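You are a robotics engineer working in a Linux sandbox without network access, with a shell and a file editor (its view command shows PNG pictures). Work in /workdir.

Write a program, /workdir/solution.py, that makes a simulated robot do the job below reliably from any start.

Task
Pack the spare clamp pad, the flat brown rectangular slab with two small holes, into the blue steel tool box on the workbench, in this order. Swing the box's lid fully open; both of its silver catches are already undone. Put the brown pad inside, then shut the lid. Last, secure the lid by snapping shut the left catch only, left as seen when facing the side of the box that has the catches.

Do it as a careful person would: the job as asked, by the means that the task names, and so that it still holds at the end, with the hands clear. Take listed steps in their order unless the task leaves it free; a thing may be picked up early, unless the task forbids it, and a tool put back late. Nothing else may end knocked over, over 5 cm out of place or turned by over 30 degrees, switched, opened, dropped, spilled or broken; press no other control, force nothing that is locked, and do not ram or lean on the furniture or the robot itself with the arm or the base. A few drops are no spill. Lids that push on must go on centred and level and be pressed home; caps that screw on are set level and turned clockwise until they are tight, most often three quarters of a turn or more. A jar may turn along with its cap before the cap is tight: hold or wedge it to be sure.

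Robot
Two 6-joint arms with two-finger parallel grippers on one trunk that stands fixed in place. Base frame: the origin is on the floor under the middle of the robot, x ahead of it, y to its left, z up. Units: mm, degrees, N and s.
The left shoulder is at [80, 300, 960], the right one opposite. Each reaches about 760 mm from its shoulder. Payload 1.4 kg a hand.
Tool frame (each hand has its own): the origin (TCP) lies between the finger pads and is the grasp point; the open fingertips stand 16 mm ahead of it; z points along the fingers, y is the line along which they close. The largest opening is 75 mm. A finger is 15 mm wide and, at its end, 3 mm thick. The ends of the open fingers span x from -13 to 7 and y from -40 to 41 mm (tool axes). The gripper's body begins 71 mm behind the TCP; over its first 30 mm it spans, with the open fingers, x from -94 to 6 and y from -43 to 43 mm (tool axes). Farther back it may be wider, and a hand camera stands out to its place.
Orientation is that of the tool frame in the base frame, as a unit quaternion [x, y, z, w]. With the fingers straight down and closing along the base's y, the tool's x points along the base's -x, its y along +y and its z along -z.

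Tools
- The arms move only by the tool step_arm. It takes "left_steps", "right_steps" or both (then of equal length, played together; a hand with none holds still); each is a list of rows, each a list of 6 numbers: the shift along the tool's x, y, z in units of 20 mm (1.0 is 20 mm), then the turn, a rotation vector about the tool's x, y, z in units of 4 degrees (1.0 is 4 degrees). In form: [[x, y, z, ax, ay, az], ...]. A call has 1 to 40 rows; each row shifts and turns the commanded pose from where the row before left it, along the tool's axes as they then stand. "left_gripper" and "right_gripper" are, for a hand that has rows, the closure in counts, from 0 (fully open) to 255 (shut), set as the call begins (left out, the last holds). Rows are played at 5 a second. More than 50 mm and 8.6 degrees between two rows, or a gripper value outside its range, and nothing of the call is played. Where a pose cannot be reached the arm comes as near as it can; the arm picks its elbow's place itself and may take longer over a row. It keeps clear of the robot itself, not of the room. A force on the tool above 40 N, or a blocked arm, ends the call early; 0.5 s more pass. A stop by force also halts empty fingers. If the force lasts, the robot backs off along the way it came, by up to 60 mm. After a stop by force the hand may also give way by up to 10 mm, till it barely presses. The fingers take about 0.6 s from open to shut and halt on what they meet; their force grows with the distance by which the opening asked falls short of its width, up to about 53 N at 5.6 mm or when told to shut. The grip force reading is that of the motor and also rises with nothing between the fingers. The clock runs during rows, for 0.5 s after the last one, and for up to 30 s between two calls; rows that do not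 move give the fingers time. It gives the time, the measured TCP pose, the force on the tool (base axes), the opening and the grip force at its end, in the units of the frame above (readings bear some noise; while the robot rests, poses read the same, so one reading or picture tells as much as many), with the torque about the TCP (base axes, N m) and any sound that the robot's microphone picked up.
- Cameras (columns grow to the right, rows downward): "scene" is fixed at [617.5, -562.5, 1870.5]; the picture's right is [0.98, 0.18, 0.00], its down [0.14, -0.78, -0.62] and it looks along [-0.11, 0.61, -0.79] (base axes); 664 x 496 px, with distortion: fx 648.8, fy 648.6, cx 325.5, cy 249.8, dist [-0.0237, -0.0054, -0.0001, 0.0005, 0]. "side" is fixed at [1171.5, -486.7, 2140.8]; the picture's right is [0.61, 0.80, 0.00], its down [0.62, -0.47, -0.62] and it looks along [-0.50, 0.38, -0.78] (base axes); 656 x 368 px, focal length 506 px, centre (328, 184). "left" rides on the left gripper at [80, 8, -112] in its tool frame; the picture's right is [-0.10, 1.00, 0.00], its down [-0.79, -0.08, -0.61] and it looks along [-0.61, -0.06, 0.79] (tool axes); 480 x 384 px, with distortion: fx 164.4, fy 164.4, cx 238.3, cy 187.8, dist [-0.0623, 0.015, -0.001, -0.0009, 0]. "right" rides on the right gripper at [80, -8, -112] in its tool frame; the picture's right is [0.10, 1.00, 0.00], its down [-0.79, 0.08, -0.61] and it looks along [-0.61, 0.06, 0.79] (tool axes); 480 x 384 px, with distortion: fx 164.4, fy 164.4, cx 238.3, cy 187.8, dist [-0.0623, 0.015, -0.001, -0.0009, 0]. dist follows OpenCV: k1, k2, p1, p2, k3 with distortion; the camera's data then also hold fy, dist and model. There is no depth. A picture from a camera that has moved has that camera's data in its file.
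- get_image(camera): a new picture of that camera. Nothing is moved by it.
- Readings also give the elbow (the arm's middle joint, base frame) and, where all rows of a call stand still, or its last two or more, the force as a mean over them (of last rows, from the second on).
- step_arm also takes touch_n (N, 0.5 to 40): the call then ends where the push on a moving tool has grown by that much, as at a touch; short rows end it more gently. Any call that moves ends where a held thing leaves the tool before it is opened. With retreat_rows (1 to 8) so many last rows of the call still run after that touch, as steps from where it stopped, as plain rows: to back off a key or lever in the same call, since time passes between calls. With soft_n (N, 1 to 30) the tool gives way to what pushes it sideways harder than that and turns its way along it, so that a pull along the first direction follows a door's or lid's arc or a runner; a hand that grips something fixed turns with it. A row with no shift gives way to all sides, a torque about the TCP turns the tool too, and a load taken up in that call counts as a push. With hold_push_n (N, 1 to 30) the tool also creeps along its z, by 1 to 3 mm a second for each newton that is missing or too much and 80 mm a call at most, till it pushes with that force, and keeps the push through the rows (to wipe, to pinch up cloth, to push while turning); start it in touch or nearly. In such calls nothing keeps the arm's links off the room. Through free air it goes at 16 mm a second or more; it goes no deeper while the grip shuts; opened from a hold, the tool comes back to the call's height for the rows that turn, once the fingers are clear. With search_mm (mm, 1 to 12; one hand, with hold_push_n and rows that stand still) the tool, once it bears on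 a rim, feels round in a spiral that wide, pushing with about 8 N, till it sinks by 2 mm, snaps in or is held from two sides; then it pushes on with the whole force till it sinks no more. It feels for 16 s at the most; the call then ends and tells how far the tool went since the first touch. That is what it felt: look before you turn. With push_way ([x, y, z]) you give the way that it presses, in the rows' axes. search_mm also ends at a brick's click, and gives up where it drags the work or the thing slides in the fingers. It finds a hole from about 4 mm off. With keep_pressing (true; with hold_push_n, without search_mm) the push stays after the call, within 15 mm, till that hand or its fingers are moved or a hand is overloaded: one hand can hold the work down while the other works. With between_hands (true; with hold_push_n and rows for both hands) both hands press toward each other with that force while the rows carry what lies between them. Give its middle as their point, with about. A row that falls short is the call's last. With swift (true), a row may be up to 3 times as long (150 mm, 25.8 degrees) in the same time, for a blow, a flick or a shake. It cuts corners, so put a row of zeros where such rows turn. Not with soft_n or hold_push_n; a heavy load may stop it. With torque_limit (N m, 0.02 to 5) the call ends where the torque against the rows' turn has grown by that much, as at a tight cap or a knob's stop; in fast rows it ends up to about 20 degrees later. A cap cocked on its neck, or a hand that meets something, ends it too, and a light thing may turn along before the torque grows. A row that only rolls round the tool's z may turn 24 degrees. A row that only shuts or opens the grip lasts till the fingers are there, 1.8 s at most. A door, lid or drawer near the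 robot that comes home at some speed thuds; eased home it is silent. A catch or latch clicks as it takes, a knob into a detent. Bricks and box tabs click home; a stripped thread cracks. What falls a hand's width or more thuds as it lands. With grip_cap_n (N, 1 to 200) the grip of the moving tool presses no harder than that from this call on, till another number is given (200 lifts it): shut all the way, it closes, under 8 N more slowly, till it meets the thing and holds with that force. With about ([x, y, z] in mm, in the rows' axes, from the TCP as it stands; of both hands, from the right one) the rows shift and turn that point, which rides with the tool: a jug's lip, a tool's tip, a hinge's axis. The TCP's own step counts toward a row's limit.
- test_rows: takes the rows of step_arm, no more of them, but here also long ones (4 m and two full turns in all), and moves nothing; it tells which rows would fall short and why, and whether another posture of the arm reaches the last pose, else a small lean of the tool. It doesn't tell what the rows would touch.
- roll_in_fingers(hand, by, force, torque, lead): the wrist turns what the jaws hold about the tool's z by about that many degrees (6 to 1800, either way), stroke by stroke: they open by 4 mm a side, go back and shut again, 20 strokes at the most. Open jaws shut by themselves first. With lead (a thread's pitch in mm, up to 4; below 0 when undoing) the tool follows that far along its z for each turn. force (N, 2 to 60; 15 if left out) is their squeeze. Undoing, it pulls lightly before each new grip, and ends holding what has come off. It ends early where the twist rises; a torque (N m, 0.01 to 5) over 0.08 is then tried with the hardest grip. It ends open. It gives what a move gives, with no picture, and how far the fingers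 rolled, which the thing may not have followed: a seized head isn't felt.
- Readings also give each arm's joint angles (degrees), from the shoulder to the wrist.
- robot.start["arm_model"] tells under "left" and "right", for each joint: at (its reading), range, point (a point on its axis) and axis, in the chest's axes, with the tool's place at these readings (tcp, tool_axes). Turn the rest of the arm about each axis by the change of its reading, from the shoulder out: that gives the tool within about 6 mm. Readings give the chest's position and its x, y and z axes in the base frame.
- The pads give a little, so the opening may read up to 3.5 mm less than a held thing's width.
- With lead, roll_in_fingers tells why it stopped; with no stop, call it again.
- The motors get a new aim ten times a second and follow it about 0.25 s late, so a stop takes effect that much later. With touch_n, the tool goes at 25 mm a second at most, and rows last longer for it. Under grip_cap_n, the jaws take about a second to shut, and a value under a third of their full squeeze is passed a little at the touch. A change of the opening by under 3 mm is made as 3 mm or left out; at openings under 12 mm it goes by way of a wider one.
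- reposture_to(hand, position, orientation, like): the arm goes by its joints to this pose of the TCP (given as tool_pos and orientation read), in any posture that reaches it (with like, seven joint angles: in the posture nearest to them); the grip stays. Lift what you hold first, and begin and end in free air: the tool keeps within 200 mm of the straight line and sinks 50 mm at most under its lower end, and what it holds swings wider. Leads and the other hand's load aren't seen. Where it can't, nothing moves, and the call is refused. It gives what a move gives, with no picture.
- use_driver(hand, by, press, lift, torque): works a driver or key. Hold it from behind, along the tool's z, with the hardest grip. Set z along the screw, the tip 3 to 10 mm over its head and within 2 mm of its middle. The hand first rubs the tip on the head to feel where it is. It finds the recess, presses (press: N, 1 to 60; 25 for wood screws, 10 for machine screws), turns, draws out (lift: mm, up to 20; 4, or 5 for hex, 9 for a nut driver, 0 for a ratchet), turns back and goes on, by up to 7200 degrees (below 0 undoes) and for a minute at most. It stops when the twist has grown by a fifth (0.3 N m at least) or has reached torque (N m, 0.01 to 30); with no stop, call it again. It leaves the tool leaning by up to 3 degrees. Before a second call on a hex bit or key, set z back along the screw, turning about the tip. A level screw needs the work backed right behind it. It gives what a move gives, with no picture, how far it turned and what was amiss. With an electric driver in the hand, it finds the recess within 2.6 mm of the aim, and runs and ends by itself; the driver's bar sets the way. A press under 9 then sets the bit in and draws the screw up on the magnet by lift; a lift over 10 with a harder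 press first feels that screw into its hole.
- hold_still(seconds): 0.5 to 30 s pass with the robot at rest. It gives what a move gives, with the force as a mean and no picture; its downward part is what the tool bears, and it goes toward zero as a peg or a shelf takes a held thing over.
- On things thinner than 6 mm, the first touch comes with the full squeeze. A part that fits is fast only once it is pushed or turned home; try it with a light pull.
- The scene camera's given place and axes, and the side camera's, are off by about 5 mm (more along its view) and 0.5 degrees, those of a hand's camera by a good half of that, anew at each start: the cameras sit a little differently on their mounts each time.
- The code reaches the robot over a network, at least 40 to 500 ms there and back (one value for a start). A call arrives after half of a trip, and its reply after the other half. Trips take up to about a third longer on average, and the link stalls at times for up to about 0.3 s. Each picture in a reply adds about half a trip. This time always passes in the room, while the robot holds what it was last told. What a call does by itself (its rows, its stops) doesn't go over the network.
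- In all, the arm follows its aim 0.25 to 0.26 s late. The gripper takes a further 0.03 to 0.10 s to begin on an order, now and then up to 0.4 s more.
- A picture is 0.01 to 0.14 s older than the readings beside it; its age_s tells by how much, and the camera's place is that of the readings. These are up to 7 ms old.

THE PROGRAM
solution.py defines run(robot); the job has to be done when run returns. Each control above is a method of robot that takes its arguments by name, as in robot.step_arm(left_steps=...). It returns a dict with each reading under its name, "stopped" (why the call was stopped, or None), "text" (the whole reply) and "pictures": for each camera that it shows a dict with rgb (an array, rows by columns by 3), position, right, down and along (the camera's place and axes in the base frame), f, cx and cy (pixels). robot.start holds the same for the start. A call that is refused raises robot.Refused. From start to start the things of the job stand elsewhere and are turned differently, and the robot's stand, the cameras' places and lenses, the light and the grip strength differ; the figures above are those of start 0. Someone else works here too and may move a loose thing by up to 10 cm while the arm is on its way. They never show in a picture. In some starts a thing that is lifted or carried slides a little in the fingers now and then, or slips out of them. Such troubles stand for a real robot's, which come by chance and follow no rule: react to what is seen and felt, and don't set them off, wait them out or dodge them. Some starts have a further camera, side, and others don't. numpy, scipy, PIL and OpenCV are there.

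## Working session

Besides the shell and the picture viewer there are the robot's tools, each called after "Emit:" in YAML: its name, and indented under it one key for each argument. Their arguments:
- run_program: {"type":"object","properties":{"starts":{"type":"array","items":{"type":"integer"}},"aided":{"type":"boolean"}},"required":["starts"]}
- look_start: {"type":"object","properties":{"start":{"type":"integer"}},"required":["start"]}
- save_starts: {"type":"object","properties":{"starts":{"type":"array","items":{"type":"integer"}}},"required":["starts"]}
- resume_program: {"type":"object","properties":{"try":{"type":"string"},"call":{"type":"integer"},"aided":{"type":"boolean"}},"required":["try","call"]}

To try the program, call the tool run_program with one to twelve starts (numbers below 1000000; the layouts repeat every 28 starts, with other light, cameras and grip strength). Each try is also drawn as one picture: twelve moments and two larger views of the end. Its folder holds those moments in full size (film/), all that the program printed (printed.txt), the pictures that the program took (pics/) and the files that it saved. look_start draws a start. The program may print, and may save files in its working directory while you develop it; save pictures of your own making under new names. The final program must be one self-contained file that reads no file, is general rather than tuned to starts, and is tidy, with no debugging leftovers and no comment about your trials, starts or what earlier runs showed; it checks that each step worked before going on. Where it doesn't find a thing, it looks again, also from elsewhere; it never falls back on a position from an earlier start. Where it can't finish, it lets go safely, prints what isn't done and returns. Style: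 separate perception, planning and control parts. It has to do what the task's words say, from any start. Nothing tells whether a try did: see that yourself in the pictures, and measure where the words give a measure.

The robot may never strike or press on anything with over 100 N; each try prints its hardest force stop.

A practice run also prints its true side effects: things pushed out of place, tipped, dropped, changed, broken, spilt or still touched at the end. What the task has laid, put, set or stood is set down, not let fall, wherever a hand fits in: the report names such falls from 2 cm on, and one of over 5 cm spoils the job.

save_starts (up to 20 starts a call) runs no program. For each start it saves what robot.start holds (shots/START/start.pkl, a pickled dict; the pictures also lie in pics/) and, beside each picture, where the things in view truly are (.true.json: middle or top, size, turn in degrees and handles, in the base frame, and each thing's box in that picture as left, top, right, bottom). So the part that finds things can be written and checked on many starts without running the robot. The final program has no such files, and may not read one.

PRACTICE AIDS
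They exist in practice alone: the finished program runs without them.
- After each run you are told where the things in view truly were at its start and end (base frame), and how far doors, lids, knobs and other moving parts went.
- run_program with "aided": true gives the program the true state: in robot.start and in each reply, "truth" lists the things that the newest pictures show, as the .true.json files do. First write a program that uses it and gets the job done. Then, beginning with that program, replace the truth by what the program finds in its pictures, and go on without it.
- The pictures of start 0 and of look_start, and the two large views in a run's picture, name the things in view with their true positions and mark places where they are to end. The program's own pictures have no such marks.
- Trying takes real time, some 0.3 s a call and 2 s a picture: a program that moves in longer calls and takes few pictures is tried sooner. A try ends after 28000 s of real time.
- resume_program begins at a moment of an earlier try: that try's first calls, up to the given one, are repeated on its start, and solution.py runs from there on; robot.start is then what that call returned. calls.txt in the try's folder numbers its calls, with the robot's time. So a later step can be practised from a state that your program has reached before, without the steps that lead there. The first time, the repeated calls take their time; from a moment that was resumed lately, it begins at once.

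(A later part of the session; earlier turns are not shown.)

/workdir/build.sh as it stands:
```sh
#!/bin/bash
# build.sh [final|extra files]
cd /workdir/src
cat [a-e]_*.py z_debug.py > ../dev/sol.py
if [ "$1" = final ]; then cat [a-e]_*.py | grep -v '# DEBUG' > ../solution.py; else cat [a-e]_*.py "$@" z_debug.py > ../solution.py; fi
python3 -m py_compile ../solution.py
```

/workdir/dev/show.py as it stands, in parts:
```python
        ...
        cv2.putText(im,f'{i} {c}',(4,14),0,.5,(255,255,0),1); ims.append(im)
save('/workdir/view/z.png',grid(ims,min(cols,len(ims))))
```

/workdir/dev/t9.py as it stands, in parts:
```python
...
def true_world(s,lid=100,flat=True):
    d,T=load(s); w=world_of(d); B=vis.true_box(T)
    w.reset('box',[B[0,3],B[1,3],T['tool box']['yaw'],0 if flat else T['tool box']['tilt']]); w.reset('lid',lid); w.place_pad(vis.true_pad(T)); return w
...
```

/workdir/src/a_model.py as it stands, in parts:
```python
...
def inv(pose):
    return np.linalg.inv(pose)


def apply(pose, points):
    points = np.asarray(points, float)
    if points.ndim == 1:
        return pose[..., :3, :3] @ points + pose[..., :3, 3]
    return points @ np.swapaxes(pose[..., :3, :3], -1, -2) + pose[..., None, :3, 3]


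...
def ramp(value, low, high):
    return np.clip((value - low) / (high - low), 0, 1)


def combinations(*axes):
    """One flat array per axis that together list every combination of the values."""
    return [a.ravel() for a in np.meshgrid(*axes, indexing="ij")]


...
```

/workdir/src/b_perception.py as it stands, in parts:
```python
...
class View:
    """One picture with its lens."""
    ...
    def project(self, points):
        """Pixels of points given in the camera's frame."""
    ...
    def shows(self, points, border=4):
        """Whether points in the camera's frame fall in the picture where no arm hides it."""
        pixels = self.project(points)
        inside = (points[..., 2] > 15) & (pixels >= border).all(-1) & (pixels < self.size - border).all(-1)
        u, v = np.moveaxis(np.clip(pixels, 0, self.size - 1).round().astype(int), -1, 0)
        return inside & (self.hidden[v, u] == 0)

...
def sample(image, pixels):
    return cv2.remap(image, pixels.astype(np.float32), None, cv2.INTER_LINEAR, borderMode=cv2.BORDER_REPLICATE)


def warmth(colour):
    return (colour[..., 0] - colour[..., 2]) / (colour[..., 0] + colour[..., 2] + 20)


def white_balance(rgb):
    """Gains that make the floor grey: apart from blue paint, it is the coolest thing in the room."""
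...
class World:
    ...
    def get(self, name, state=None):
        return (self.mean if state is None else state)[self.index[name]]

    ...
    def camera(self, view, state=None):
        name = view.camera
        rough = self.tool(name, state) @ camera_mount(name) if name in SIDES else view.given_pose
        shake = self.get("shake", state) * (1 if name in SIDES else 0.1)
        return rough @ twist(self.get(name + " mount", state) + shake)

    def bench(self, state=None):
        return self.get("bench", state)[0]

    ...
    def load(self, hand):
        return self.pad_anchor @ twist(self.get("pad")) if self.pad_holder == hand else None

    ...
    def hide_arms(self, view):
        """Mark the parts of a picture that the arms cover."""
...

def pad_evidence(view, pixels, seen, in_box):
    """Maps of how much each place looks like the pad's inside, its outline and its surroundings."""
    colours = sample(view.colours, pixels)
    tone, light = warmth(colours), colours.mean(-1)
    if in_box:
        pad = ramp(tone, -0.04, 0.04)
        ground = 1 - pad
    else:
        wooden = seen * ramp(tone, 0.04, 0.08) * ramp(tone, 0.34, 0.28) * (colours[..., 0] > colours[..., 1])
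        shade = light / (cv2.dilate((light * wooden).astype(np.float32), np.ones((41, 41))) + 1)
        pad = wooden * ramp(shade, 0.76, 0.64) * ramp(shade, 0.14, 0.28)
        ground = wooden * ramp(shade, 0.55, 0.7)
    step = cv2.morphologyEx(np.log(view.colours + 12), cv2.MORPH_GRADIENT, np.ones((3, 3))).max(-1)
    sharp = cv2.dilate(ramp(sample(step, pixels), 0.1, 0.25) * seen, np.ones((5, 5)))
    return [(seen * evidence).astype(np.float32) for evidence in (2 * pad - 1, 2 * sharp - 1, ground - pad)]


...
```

```bash
cd /workdir; cat src/d_control.py src/p3.py src/p4.py src/z_debug.py; cat dev/tr.sh dev/t13.py dev/t9.py dev/t14.py
```

```text
# ======================================================================================
# Control: the robot's arms and cameras
# ======================================================================================

ROW_UNITS = np.array([20, 20, 20, 4, 4, 4.0])
MAX_ROWS = 40
FRICTION_LAG = np.array([0.25, 0.33, 0.42, 0.35, 0.33, 0.13])


class Setback(Exception):
    """A step didn't go as planned."""


def rows_through(tools):
    return np.array([untwist(step) for step in inv(tools[:-1]) @ tools[1:]]) / ROW_UNITS


def eased(length):
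    """Marks at most 1 apart along a way of that length, closer together at its start and its end."""
    count = int(np.ceil(length)) + 3
    steps = np.minimum(1, np.minimum(np.arange(1, count + 1) / 2, (np.arange(count, 0, -1) / 4) ** 1.5))
    return np.cumsum(steps) * length / steps.sum()


class Rig:
    """Moves the arms to true poses and keeps the belief supplied with readings and pictures."""

    def __init__(self, robot):
        self.robot, self.world = robot, World()
        self.gains = {name: white_balance(picture["rgb"]) for name, picture in robot.start["pictures"].items()}
        self.fixed_cameras = [name for name in ("scene", "side") if name in self.gains]
        self.lead = {hand: np.zeros(6) for hand in SIDES}
        self.strain = {hand: np.zeros(6) for hand in SIDES}
        self._note(robot.start)

    def _note(self, reply):
        self.reply = reply
        for hand in SIDES:
            read = make_pose(Rotation.from_quat(reply[hand + "_orientation"]), reply[hand + "_tool_pos"])
            joints = Arm(hand).joints(read)
            self.strain[hand] += self.world.joints.get(hand, joints) - joints
            self.world.joints[hand] = joints
            self.world.opening[hand] = reply[hand + "_opening"]

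    def force(self, hand):
        return np.array(self.reply[hand + "_wrist_force"])

    def look(self, camera, fit_fingers=False):
        view = View(camera, self.robot.get_image(camera=camera)["pictures"][camera], self.gains[camera])
        if fit_fingers:
            self.world.fit(view, ("fingers",), reach=6, needed=0.3)
        self.world.hide_arms(view)
        return view

    def _step(self, hand, rows, opening=None, **options):
        if opening is not None:
            options[hand + "_gripper"] = int(round(255 * (1 - opening / FULL_OPENING)))
        try:
            self._note(self.robot.step_arm(**{hand + "_steps": rows}, **options))
        except self.robot.Refused as refusal:
            raise Setback(f"a move was refused: {refusal}") from refusal
        trace("step", hand, len(rows), self.world.tool(hand), "F", self.force(hand), "open", self.world.opening[hand])  # DEBUG
        return not (self.reply["stopped"] or any("out of reach" in key for key in self.reply))

    def grip(self, hand, opening, **options):
        self._step(hand, [[0.0] * 6] * 4, opening, **options)

    def follow(self, hand, path, pace=30.0, bearing=False, **options):
        """Play a list of postures at up to pace mm a row, leading each joint by its friction. False if cut short.

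        The joints are springs, so a hand that bears on something lags its command by a strain.
        A bearing move keeps that strain and adds to it; any other move lets it fade.
        """
        arm = Arm(hand)
        path = np.vstack([self.world.joints[hand], path])
        fading = np.linspace(1, bearing, len(path))[:, None] * self.strain[hand]
        steps = rows_through(arm.tool(path + fading)) * ROW_UNITS
        spans = np.maximum(norm(steps[:, :3]) / pace, norm(steps[:, 3:]) / min(6.0, pace / 2.5))
        progress = np.r_[0, np.cumsum(spans + 1e-9)]
        stations = np.column_stack([np.interp(eased(progress[-1]), progress, column)
                                    for column in np.c_[path, fading].T])
        for batch in np.array_split(stations, -(-len(stations) // MAX_ROWS)):
            previous, lead = self.world.joints[hand], self.lead[hand]
            aims = [previous + lead + self.strain[hand]]
            for posture, strain in batch.reshape(-1, 2, 6):
                lead, previous = np.clip(lead + 3 * (posture - previous), -FRICTION_LAG, FRICTION_LAG), posture
                aims.append(posture + lead + strain)
            played = self._step(hand, rows_through(arm.tool(np.array(aims))).tolist(), **options)
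            lag = (aims[-1] - self.world.joints[hand]) * played
            trace("lag", np.round(100 * lead), np.round(100 * (lag - lead - strain)))  # DEBUG
            self.lead[hand] = lead if bearing else np.clip(lag, -FRICTION_LAG, FRICTION_LAG)
            self.strain[hand] = (lag - lead) * bearing
            if not played:
                return False
        return True

    def glide(self, hand, tools, pace=12.0, **options):
        """Move in straight lines through true tool poses. False if cut short."""
        corners = [self.world.tool(hand), *tools]
        path = self.world.arm(hand).joints(np.vstack([line(a, b) for a, b in zip(corners, corners[1:])]))
        return self.follow(hand, np.clip(path, JOINT_LOW - 2, JOINT_HIGH + 2), pace, **options)

    def settle(self, hand, tool, tolerance=1.0):
        """Work the hand to a pose in free air until its readings agree with it."""
        for _ in range(5):
            miss = untwist(inv(self.world.tool(hand)) @ tool)
            if norm(miss[:3]) < tolerance and norm(miss[3:]) < tolerance:
                return
            if not self.glide(hand, [tool]):
                raise Setback(f"the {hand} hand met something")

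    def angle_reached(self, hand, tool_at):
        """The angle for which tool_at gives the pose nearest to the hand's."""
        angles = np.arange(-40, 130, 0.25)
        return angles[norm((tool_at(angles) @ FINGERTIP - self.world.tool(hand) @ FINGERTIP)[:, :3, 3]).argmin()]

    def swing(self, hand, tool_at, goal, stride, most_force=14.0):
        """Move a hinged part stride by stride until it is at goal or won't give way. Returns its angle."""
        angle = self.angle_reached(hand, tool_at)
        way = np.sign(goal - angle)
        for _ in range(40):
            if way * (goal - angle) < 1 or norm(self.force(hand)) > most_force:
                break
            ahead = angle + way * min(stride, way * (goal - angle) + 0.5)
            played = self.glide(hand, tool_at(np.linspace(angle, ahead, 3)[1:]), 8, bearing=True)
            angle = self.angle_reached(hand, tool_at)
            trace("swing", angle, "strain", self.strain[hand])  # DEBUG
            if not played:
                break
        self.world.loosen("box", [3, 3, 1, 0.3])
        return angle

    def go_to_posture(self, hand, posture, opening=None):
        widest = max(self.world.opening[hand], opening or 0)
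        path = Room(self.world, hand, widest).route(self.world.joints[hand], posture)
        if path is None:
            raise Setback(f"the {hand} arm has no free way")
        if not self.follow(hand, path, 20 if self.world.pad_holder == hand else 30, opening=opening):
            raise Setback(f"the {hand} arm was stopped on its way")

    def go_to(self, hand, tool, opening=None):
        self.go_to_posture(hand, self.world.arm(hand).joints(tool), opening)

    def rest(self, hand):
        if np.abs(self.world.joints[hand] - rest_posture(hand)).max() > 4:
            self.go_to_posture(hand, rest_posture(hand))

    def rise(self, hand):
        """From beside the bench, first back and up, then to the rest posture."""
        arm = Arm(hand)
        back = arm.tool(self.world.joints[hand])
        back[X, 3] = min(back[X, 3], 290)
        up = shift(0, 0, max(0, 990 - back[Z, 3])) @ back
        if not self.follow(hand, [*arm.joints(np.array([back, up])), rest_posture(hand)], opening=FULL_OPENING):
            raise Setback(f"the {hand} arm was stopped on its way up")

def run(robot):
    rig=Rig(robot); w=rig.world
    for h in SIDES: rig.rise(h)
    v=rig.look('scene'); find_box(w,v); find_pad(w,v,w.box()[:3,3],520)
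    for h in SIDES:
        w.fit(rig.look(h,True),('box','lid'),reach=26)
        tgt=apply(w.box(),(-100,0,80))
        for b,e in ((-SIDES[h]*55,20),):
            rig.go_to(h,viewpoint(w,h,tgt,380,b,e)); w.fit(rig.look(h,True),('box','lid'),reach=16)
    o=plan_tab_lift(w,'right'); hold=plan_lid_hold(w,'left'); trace('tab',o,'hold',hold)
    tab=lambda a,away=0: under_tab(w,o,a,away); cage=lambda a: lid_frame(w.box(),a)@hold
    rig.go_to('right',tab(-3,1),0); w.fit(rig.look('right'),('box','lid'))
    rig.settle('right',tab(-3,1),2); rig.settle('right',tab(-3),1.5)
    a=rig.swing('right',tab,LID_AJAR,7)
    w.reset('lid',a,[2])
    back=shift(0,0,-55)
    rig.go_to('left',w.lid()@hold@back,58); w.fit(rig.look('left'),('box','lid'),reach=16)
    rig.settle('left',w.lid()@hold@back,2); rig.glide('left',[w.lid()@hold]); rig.grip('left',39)
    rig.glide('right',[tab(10),tab(-2),tab(-2,1)]); rig.look('left')
    rig.swing('left',cage,50,14); rig.look('left'); rig.swing('left',cage,92,12); rig.swing('left',cage,102,4); rig.look('left')
    w.reset('lid',100,[2]); rig.glide('left',[w.tool('left')]); rig.grip('left',58); rig.glide('left',[w.lid()@hold@back]); w.fit(rig.look('left'),('box','lid'),reach=16)
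    rig.rest('right'); rig.go_to('left',viewpoint(w,'left',apply(w.box(),(0,0,0)),330,-25,55)); w.fit(rig.look('left'),('box','lid'))
    rig.rest('left'); v=rig.look('scene'); trace('lid',measure_lid(w,v)); w.fit(v,('box','lid'))
    rig.go_to('left',w.lid()@hold@back,58); w.fit(rig.look('left'),('box','lid'))
    rig.settle('left',w.lid()@hold@back,2); rig.glide('left',[w.lid()@hold]); rig.grip('left',39)
    rig.swing('left',cage,14,12); rig.swing('left',cage,4.5,4); rig.look('left')
    rig.glide('left',[w.tool('left')@shift(0,0,-18)],6,bearing=True); rig.look('left'); rig.glide('left',[w.tool('left')]); rig.glide('left',[cage(3)@back],6);  w.reset('lid',0); w.fit(rig.look('left'),('box','lid'),reach=26)
    rig.rest('left'); v=rig.look('scene'); trace('lid',measure_lid(w,v)); w.fit(v,('box','lid')) or find_box(w,v); measure_catch(w,v,w.box())
    o=plan_catch_push(w,'right'); trace('catch',o); fin=lambda a,away=0: behind_catch(w,o,a,away)
    rig.go_to('right',fin(92,1),0); v=rig.look('right'); w.fit(v,('box','lid')); measure_catch(w,v,w.box())
    rig.settle('right',fin(92,1),2); rig.settle('right',fin(92)); rig.look('right')
    for a in (60,40,20,10,0,-10):
        rig.swing('right',fin,a,10,11); rig.look('right')
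    rig.glide('right',[fin(15)]); rig.glide('right',[fin(15,1)]); w.catch=0; v=rig.look('right'); w.fit(v,('box','lid')); measure_catch(w,v,w.box())
    rig.rest('right'); v=rig.look('scene'); w.fit(v,('box','lid')); measure_catch(w,v,w.box()); measure_catch(w,v,w.box()@MIRROR)

def run(robot):
    rig=Rig(robot); w=rig.world; h='right'
    for s in SIDES: rig.rise(s)
    v=rig.look('scene'); find_box(w,v); find_pad(w,v,w.box()[:3,3],520)
    w.fit(rig.look(h,True),('box','lid'),reach=26)
    rig.go_to(h,viewpoint(w,h,apply(w.box(),(-100,-100,0)),300,45,40)); v=rig.look(h,True); w.fit(v,('box','lid'),reach=16); w.fit(v,('pad',))
    for k in range(3):
        x,y,yaw,pitch=combinations(np.arange(-45,46,10),np.arange(-15,16,10),np.arange(-30,90,10),(45,55,65))
        T=shift(*apply(w.pad(),np.c_[x,y,0*x+9]).T)@aim(yaw,pitch)@shift(-6,0,-14)
        on=np.max([PAD.grown(np.array([-8,-8,9])).at(w.pad()).distance(apply(T,(6,s*15,14))) for s in (-1,1)],0)
        c=Room(w,h,28,touching=['pad']).cost(T[:,None],3)+np.where(on>0,np.inf,0)+(x/50)**2+(y/50)**2
        G=cheapest(T,c); trace('G',G,c.min()); at=lambda dy,dz,yaw=0: shift(*(G[:3,3]+[0,dy,dz]))@turn(Z,yaw)@shift(*-G[:3,3])@G
        rig.go_to(h,at(0,25),28); rig.settle(h,at(0,25)); rig.grip(h,28); p=w.pad()[:3,3]
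        find_pad(w,rig.look('scene'),p,200) if not w.fit(rig.look(h),('pad',)) else 0
        if norm(p-w.pad()[:3,3])<5: break
    rig.settle(h,at(0,4))
    for k in range(4 if w.get('box')[3]>2 else 2): rig.glide(h,[at(0,-18)],bearing=True)
    rig.look(h)
    for k in range(1,8):
        rig.glide(h,[at(-10*k,-2,-3*k)],bearing=True)
        if k%2: rig.look(h)
    rig.glide(h,[w.tool(h)]); rig.glide(h,[shift(0,0,40)@w.tool(h)]); rig.look(h)


# ---- development only ----
import pickle, os, time
np.set_printoptions(precision=1, suppress=True, linewidth=220)
LOG = []; LINES = []; FITS = []; CLOCK = [0.0]
def _fmt(a):
    if isinstance(a, (float, np.floating)): return '%.2f' % a
    if isinstance(a, np.ndarray) and a.shape == (4, 4): return str(np.r_[a[:3, 3], Rotation.from_matrix(a[:3, :3]).as_euler('ZYX', degrees=True)])
    return str(a)
def trace(*a):
    if a[0] == 'fit':
        _, w, view, parts, matches, agree, surprise, good = a
        px = np.vstack([view.project(apply(w._to_camera(view, p, w.mean), m[0])) for p, m in matches.items()])
        FITS.append((len(LOG) - 1, view.camera, parts, px, agree, good, np.packbits(view.hidden)))
        a = ['fit', view.camera, '+'.join(parts), '%d/%d' % (agree.sum(), len(agree)), 'chi', surprise, 'ok' if good else 'REJECTED']
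        if 'box' in parts: a += ['box', w.get('box'), 'lid', w.lid_angle(), 'bench', w.bench()]
        if 'pad' in parts: a += ['pad', w.pad()] + (['slid', w.get('pad')] if w.pad_holder else [])
    LINES.append('[%d %.0fs] ' % (len(LOG) - 1, CLOCK[0]) + ' '.join(_fmt(x) for x in a))
def truth_line(t):
    t = {x['name']: x for x in (t['things'] if isinstance(t, dict) else t)}; out = []
    for n in 'tool box', 'spare clamp pad':
        if n in t: out += [n[-3:], t[n]['centre'], t[n].get('yaw'), t[n].get('tilt')]
    for n in t:
        if 'now' in t[n] and 'tool box' in n: out += [n[9:], t[n]['now']]
    return ' '.join(map(str, out))
class Rec:
    def __init__(s, r): s.r = r; s.start = r.start; s.Refused = r.Refused; LOG.append(('start', {}, r.start))
    def __getattr__(s, n):
        f = getattr(s.r, n)
        def g(**k):
            o = f(**k); LOG.append((n, k, o)); CLOCK[0] = o.get('clock', CLOCK[0])
            extra = [l for l in o['text'].split('\n') if not l.startswith(('clock', 'left_', 'right_', 'chest', 'taken')) and 'joints allow' not in l]
            if extra or o['stopped']: trace('NOTE', o['stopped'], extra)
            if o.get('truth') and n == 'get_image': trace('TRUE', truth_line(o['truth']))
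            return o
        return g
if 'run' in globals():
    _run = run
    def run(robot):
        t = time.process_time()
        try: _run(Rec(robot))
        finally:
            trace('cpu', time.process_time() - t)
            open('trace.txt', 'w').write('\n'.join(LINES) + '\n')
            for n, k, o in LOG:
                for p in o['pictures'].values(): p['jpg'] = cv2.imencode('.jpg', p.pop('rgb'), [1, 97])[1]
            pickle.dump(LOG, open('log.pkl', 'wb')); pickle.dump(FITS, open('fits.pkl', 'wb'))
#!/bin/bash
# tr.sh RUN FROM TO [grep -v pattern]
awk -v a=$2 -v b=$3 '{n=substr($1,2)+0; if(n>=a&&n<=b)print}' /workdir/runs/$1/trace.txt | grep -Ev "${4:-zzzz}" | sed -E 's/ +/ /g; s/\[ /\[/g; s/\.0([],\ ])/\1/g; s/^\[([0-9]+) [0-9]+s\]/\1/; s/\. / /g; s/ catch//g' | cut -c1-150
from t12 import *
def show(P): return (*(P[:2,3]).round().astype(int).tolist(),int((np.degrees(np.arctan2(P[1,0],P[0,0]))+90)%180-90))
def simulate(w,pl):
    out=[]
    for k in range(6):
        m=pl.next_move()
        if m is None: out+=['NONE']; break
        out+=['>',m[0],m[1][0]]
        if m[0]!='nudge': out+=[ypr(m[2])[1] if abs(ypr(m[2])[2])<90 else 180-ypr(m[2])[1],int(abs(m[2][0,3]))]
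        if m[0]=='stow': break
        if m[0]=='relay': w.place_pad(m[3])
        else: w.place_pad(OUT[0][np.argmin(norm(OUT[1][:,-1,:2,3]-m[2][-1,:2,3])+norm(OUT[1][:,-1,:2,3]-OUT[1][:,0,:2,3]-m[2][-1,:2,3]+m[2][1,:2,3])*5)])
        out+=[show(w.pad())]
    return out
import sol
OUT=[0,0]; _pt=sol.pushing_tools
def pt(h,tr): OUT[1]=tr; OUT[0]=tr[:,-1]@inv(tr[:,1])@W.pad(); return _pt(h,tr)
sol.pushing_tools=pt
if __name__=='__main__':
  for s in map(int,sys.argv[1:]):
    W=w=true_world(s,100,False); t=time.time()
    for h in SIDES: w.joints[h]=rest_posture(h)
    pl=PadPlanner(w,lambda P:P[...,0]>w.get('box')[0]-195); c=LINES[-1].split('costs')[1]; t1=time.time()-t
    print(s,show(w.pad()),*simulate(w,pl),'|',[int(min(map(float,x.strip(' []').split()))) for x in c.split('] [')],round(t1),round(time.time()-t),flush=True)
from common import *; from sol import *
from t7 import world_of
import vis,sys
def true_world(s,lid=100,flat=True):
    d,T=load(s); w=world_of(d); B=vis.true_box(T)
    w.reset('box',[B[0,3],B[1,3],T['tool box']['yaw'],0 if flat else T['tool box']['tilt']]); w.reset('lid',lid); w.place_pad(vis.true_pad(T)); return w
NF=len(finger_balls(70))
if __name__=='__main__':
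  pitches=np.arange(40,121,5.)
  seen={}
  for s in range(int(sys.argv[1]),int(sys.argv[2])):
    w=true_world(s); out=[s,w.get('box')[:2].round().astype(int),w.pad()[:2,3].astype(int)]
    for h in SIDES:
        room=Room(w,h,75); ok=[]
        for p in pitches:
            al,hd=combinations([-35,0,35],[0,180])
            z=3+15*np.sin(np.radians(p))+7.4*abs(np.cos(np.radians(p)))-9
            G=w.pad()@turn(Z,hd)@shift(al,0,z)@aim(0,p); q=room.arm.joints(G); good=joint_slack(q)>3
            if good.any():
                g=room.gaps(q[good]); 
                if ((g[:,NF:].min(1)>6)&(g[:,:NF].min(1)>0)).any(): ok.append(int(p))
        out+=['|',h[0],'pick',(ok[0],ok[-1]) if ok else None]
        for tip in (0,12):
          key=(h,tip,*(w.get('box')[:2]/5).round())
          if key not in seen:
            ok=[]
            for p in pitches[:11]:
                z=3+15*np.sin(np.radians(p))+7.4*abs(np.cos(np.radians(p)))-9
                g0=shift(0,0,z)@aim(0,p); room=Room(w,h,75,inv(g0))
                x,y,yaw=combinations(np.arange(-140,60,15),np.arange(-45,46,15),np.arange(-120,121,10))
                G=w.box()@shift(x,y,12+60*np.sin(np.radians(tip)))@turn(Z,yaw)@turn(Y,-tip)@g0; q=room.arm.joints(G); good=joint_slack(q)>3
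                if good.any():
                    g=room.gaps(q[good]); n=len(PAD_BALLS); c=np.where(g.min(1)>0,g[:,NF:-n].min(1),-9)
                    if c.max()>8: ok.append((int(p),int(c.max())))
            seen[key]=(ok[0][0],ok[-1][0],max(c for _,c in ok)) if ok else None
          out+=['put',seen[key]]
    print(*out,flush=True)
from t13 import *
print([(s,int(T['tool box']['centre'][0]),int(T['marker pen']['centre'][0]-220)) for s in range(28) for T in [load(s)[1]] if 'marker pen' in T and T['tool box']['centre'][0]-T['marker pen']['centre'][0]!=-15])
for s in (25,0):
    w=true_world(s,100,False)
    for h in SIDES: w.joints[h]=rest_posture(h)
    bx,by=w.get('box')[:2]
    print(s,[round(plan_stowing(w,'left',inv(pad_grasp(p,a)))[0]) for p in (43,50) for a in (-45,-22)])
    for al in (-45,-22):
      for y in np.arange(-260,-130,15):
        row=[]
        for x in np.arange(-175,-80,15):
            yaw=np.arange(-90,90,10); P=shift(bx+x,by+y,909)@turn(Z,yaw); c=grasp_costs(w,'left',P)[...,(GRASP_PITCH<=50)&(GRASP_ALONG==al)].min((1,2))
            ok=np.isfinite(c)&(pad_overlap(w,P)<-12); row.append('%4d..%3d'%(yaw[ok][0],yaw[ok][-1]) if ok.any() else '    -    ')
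        print(al,y,*row)
```

View /workdir/start0/pics/000_scene.png

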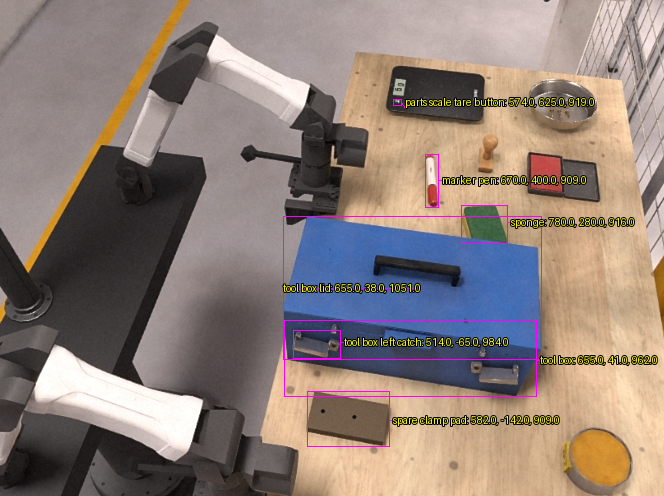

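```bash
cd /workdir; cat dev/common.py dev/t7.py dev/t12.py | head -90; python3 - <<'E'
import re
p='/workdir/src/b_perception.py'; s=open(p).read()
s=s.replace('''def pad_evidence(view, pixels, seen, in_box):''','''def wood(colour):
    """How far a colour is that of the bench, in light or shade; the pad's brown is such a colour too."""
    return ramp(warmth(colour), 0.04, 0.08) * ramp(warmth(colour), 0.34, 0.28) * (colour[..., 0] > colour[..., 1])


class BenchMap:
    """Where the fixed cameras have seen bare bench."""

    CELL, CORNER, SHAPE = 5.0, np.array([200.0, -800.0]), np.array([200, 320])

    def __init__(self):
        self.bare = np.zeros(self.SHAPE, bool)

    def add(self, world, view):
        x, y = np.indices(self.SHAPE) * self.CELL + self.CORNER[:, None, None]
        points = apply(inv(world.camera(view)), np.stack([x, y, np.full(x.shape, world.bench())], -1))
        self.bare |= view.shows(points, 1) & (wood(sample(view.colours, view.project(points))) > 0.5)

    def has_room_for(self, pads):
        x, y = combinations(np.linspace(-60, 60, 9), np.linspace(-40, 40, 5))
        cells = (apply(pads, np.c_[x, y, 0 * x])[..., :2] - self.CORNER) / self.CELL
        i, j = np.moveaxis(np.clip(cells.round().astype(int), 0, self.SHAPE - 1), -1, 0)
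        return self.bare[i, j].mean(-1) > 0.85


def pad_evidence(view, pixels, seen, in_box):''')
s=s.replace('''        wooden = seen * ramp(tone, 0.04, 0.08) * ramp(tone, 0.34, 0.28) * (colours[..., 0] > colours[..., 1])
''','''        wooden = seen * wood(colours)
''')
s=s.replace('''    tone, light = warmth(colours), colours.mean(-1)
    if in_box:
        pad = ramp(tone, -0.04, 0.04)
        ground = 1 - pad
    else:
        wooden = seen * wood(colours)
''','''    if in_box:
        pad = ramp(warmth(colours), -0.04, 0.04)
        ground = 1 - pad
    else:
        wooden, light = seen * wood(colours), colours.mean(-1)
''')
open(p,'w').write(s)
E
./build.sh; cat > dev/t15.py <<'E'
from t9 import *
tiles=[]
for s in range(40):
    d,T=load(s); w=true_world(s,0,False); m=BenchMap()
    for c in ('scene',):
        p=d['pictures'][c]; v=View(c,p,white_balance(p['rgb'])); w.hide_arms(v); m.add(w,v)
    bx,by=w.get('box')[:2]; i,j=((np.array([bx,by])-m.CORNER)/5).astype(int)
    im=m.bare[i-60:i+20,j-100:j].T[::-1].astype(np.uint8)*200; im=cv2.resize(im,None,fx=1.5,fy=1.5,interpolation=0); im=cv2.copyMakeBorder(im,1,1,1,1,0,value=100); cv2.putText(im,str(s),(2,14),0,0.5,255); tiles.append(im)
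cv2.imwrite('/workdir/view/z.png',np.vstack([np.hstack(tiles[k:k+10]) for k in range(0,40,10)]))
E
cd dev; python3 t15.py
```

```text
import pickle, json, glob, numpy as np, cv2
def load(s):
    d=pickle.load(open(f'/workdir/shots/{s}/start.pkl','rb'))
    T={}
    for f in sorted(glob.glob(f'/workdir/shots/{s}/pics/*.true.json')):
        for t in json.load(open(f))['things']:
            T.setdefault(t['name'],t)
    return d,T
def save(path,rgb): cv2.imwrite(path,cv2.cvtColor(np.ascontiguousarray(rgb),cv2.COLOR_RGB2BGR))
def grid(ims,cols):
    h=max(i.shape[0] for i in ims); w=max(i.shape[1] for i in ims)
    rows=(len(ims)+cols-1)//cols
    G=np.zeros((rows*h,cols*w,3),np.uint8)
    for k,i in enumerate(ims):
        G[k//cols*h:k//cols*h+i.shape[0],k%cols*w:k%cols*w+i.shape[1]]=i
    return G
def log(run):
    f=glob.glob(f'/workdir/runs/{run:03d}_*/log.pkl') if isinstance(run,int) else [f'/workdir/runs/{run}/log.pkl']
    return pickle.load(open(f[0],'rb'))
def pics(run):
    out=[];last=None
    for i,(n,k,o) in enumerate(log(run)):
        if 'left_tool_pos' in o: last=o
        for c,p in o['pictures'].items(): out.append((i,c,p,last,o.get('truth')))
    return out
_log=log
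def log(run):
    L=_log(run)
    for n,k,o in L:
        for p in o['pictures'].values():
            if 'jpg' in p: p['rgb']=cv2.imdecode(p['jpg'],1)
    return L
from common import *; from sol import *
import sys,vis
def world_of(d):
    w=World()
    for h in SIDES:
        w.joints[h]=Arm(h).joints(make_pose(Rotation.from_quat(d[h+'_orientation']),d[h+'_tool_pos'])); w.opening[h]=d[h+'_opening']
    return w
if __name__=='__main__':
  for s in range(int(sys.argv[1]),int(sys.argv[2])):
    d,T=load(s); out=[s]
    for c in ['scene','side']:
        w=world_of(d); v=View(c,d['pictures'][c],white_balance(d['pictures'][c]['rgb'])); w.hide_arms(v); LINES.clear()
        ok=find_box(w,v); e=untwist(inv(vis.true_box(T))@w.box()); out+=['|',ok and (int(norm(e[:3])),round(float(norm(e[3:])),1)),LINES[-1].split()[5] if LINES else '']
        out+=[int(catches_in_front(w,v)),LINES[-1].split()[-1]]
        ok=find_pad(w,v,w.box()[:3,3],520); sc=[l.split()[-1] for l in LINES if 'cand' in l]
        if ok: e=untwist(inv(inv(vis.true_box(T))@vis.true_pad(T))@inv(w.box())@w.pad())
        out+=['pad',ok and (int(norm(e[:3])),round(float((e[5]+90)%180-90),1)),*sc,LINES[-1].split()[5] if ok else '']
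    if False in [x for x in out[1:] if x is False] or any(isinstance(x,tuple) and (x[0]>22 or abs(x[1])>1.5) for x in out) or s in (4,6,26): print(*out)
from t9 import *
import time
def ypr(o):
    if o is None: return None
    z=o[:3,2]; y=np.degrees(np.arctan2(z[1],z[0])); p=-np.degrees(np.arcsin(z[2])); m=inv(aim(y,p))@o
    return int(round(y)),int(round(p)),int(round(np.degrees(np.arctan2(m[1,0],m[0,0]))))
if __name__=='__main__':
  for s in (0,1,2,4,5,6,16,24,25,26,27):
    w=true_world(s,0,False)
    for h in SIDES: w.joints[h]=rest_posture(h)
    t=time.time(); o=plan_tab_lift(w,'right'); hold=plan_lid_hold(w,'left'); c=plan_catch_push(w,'right')
    out=[s,ypr(o),ypr(hold),hold is not None and 98-hold[1,3],ypr(c),round(time.time()-t,1)]
    if o is not None:
        t=time.time(); q=w.arm('right').joints(under_tab(w,o,-3,1)); r=Room(w,'right'); p=r.route(w.joints['right'],q); out+=[p is not None and np.minimum(*r.gaps(p)).min().round(),round(time.time()-t,1)]
        w.joints['right']=w.arm('right').joints(under_tab(w,o,24)); w.reset('lid',24); out+=[np.round(Room(w,'left',58,touching=['lid']).gaps(w.arm('left').joints(w.lid()@hold)))]
    print(*out)
  print(rest_posture('left'))
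```

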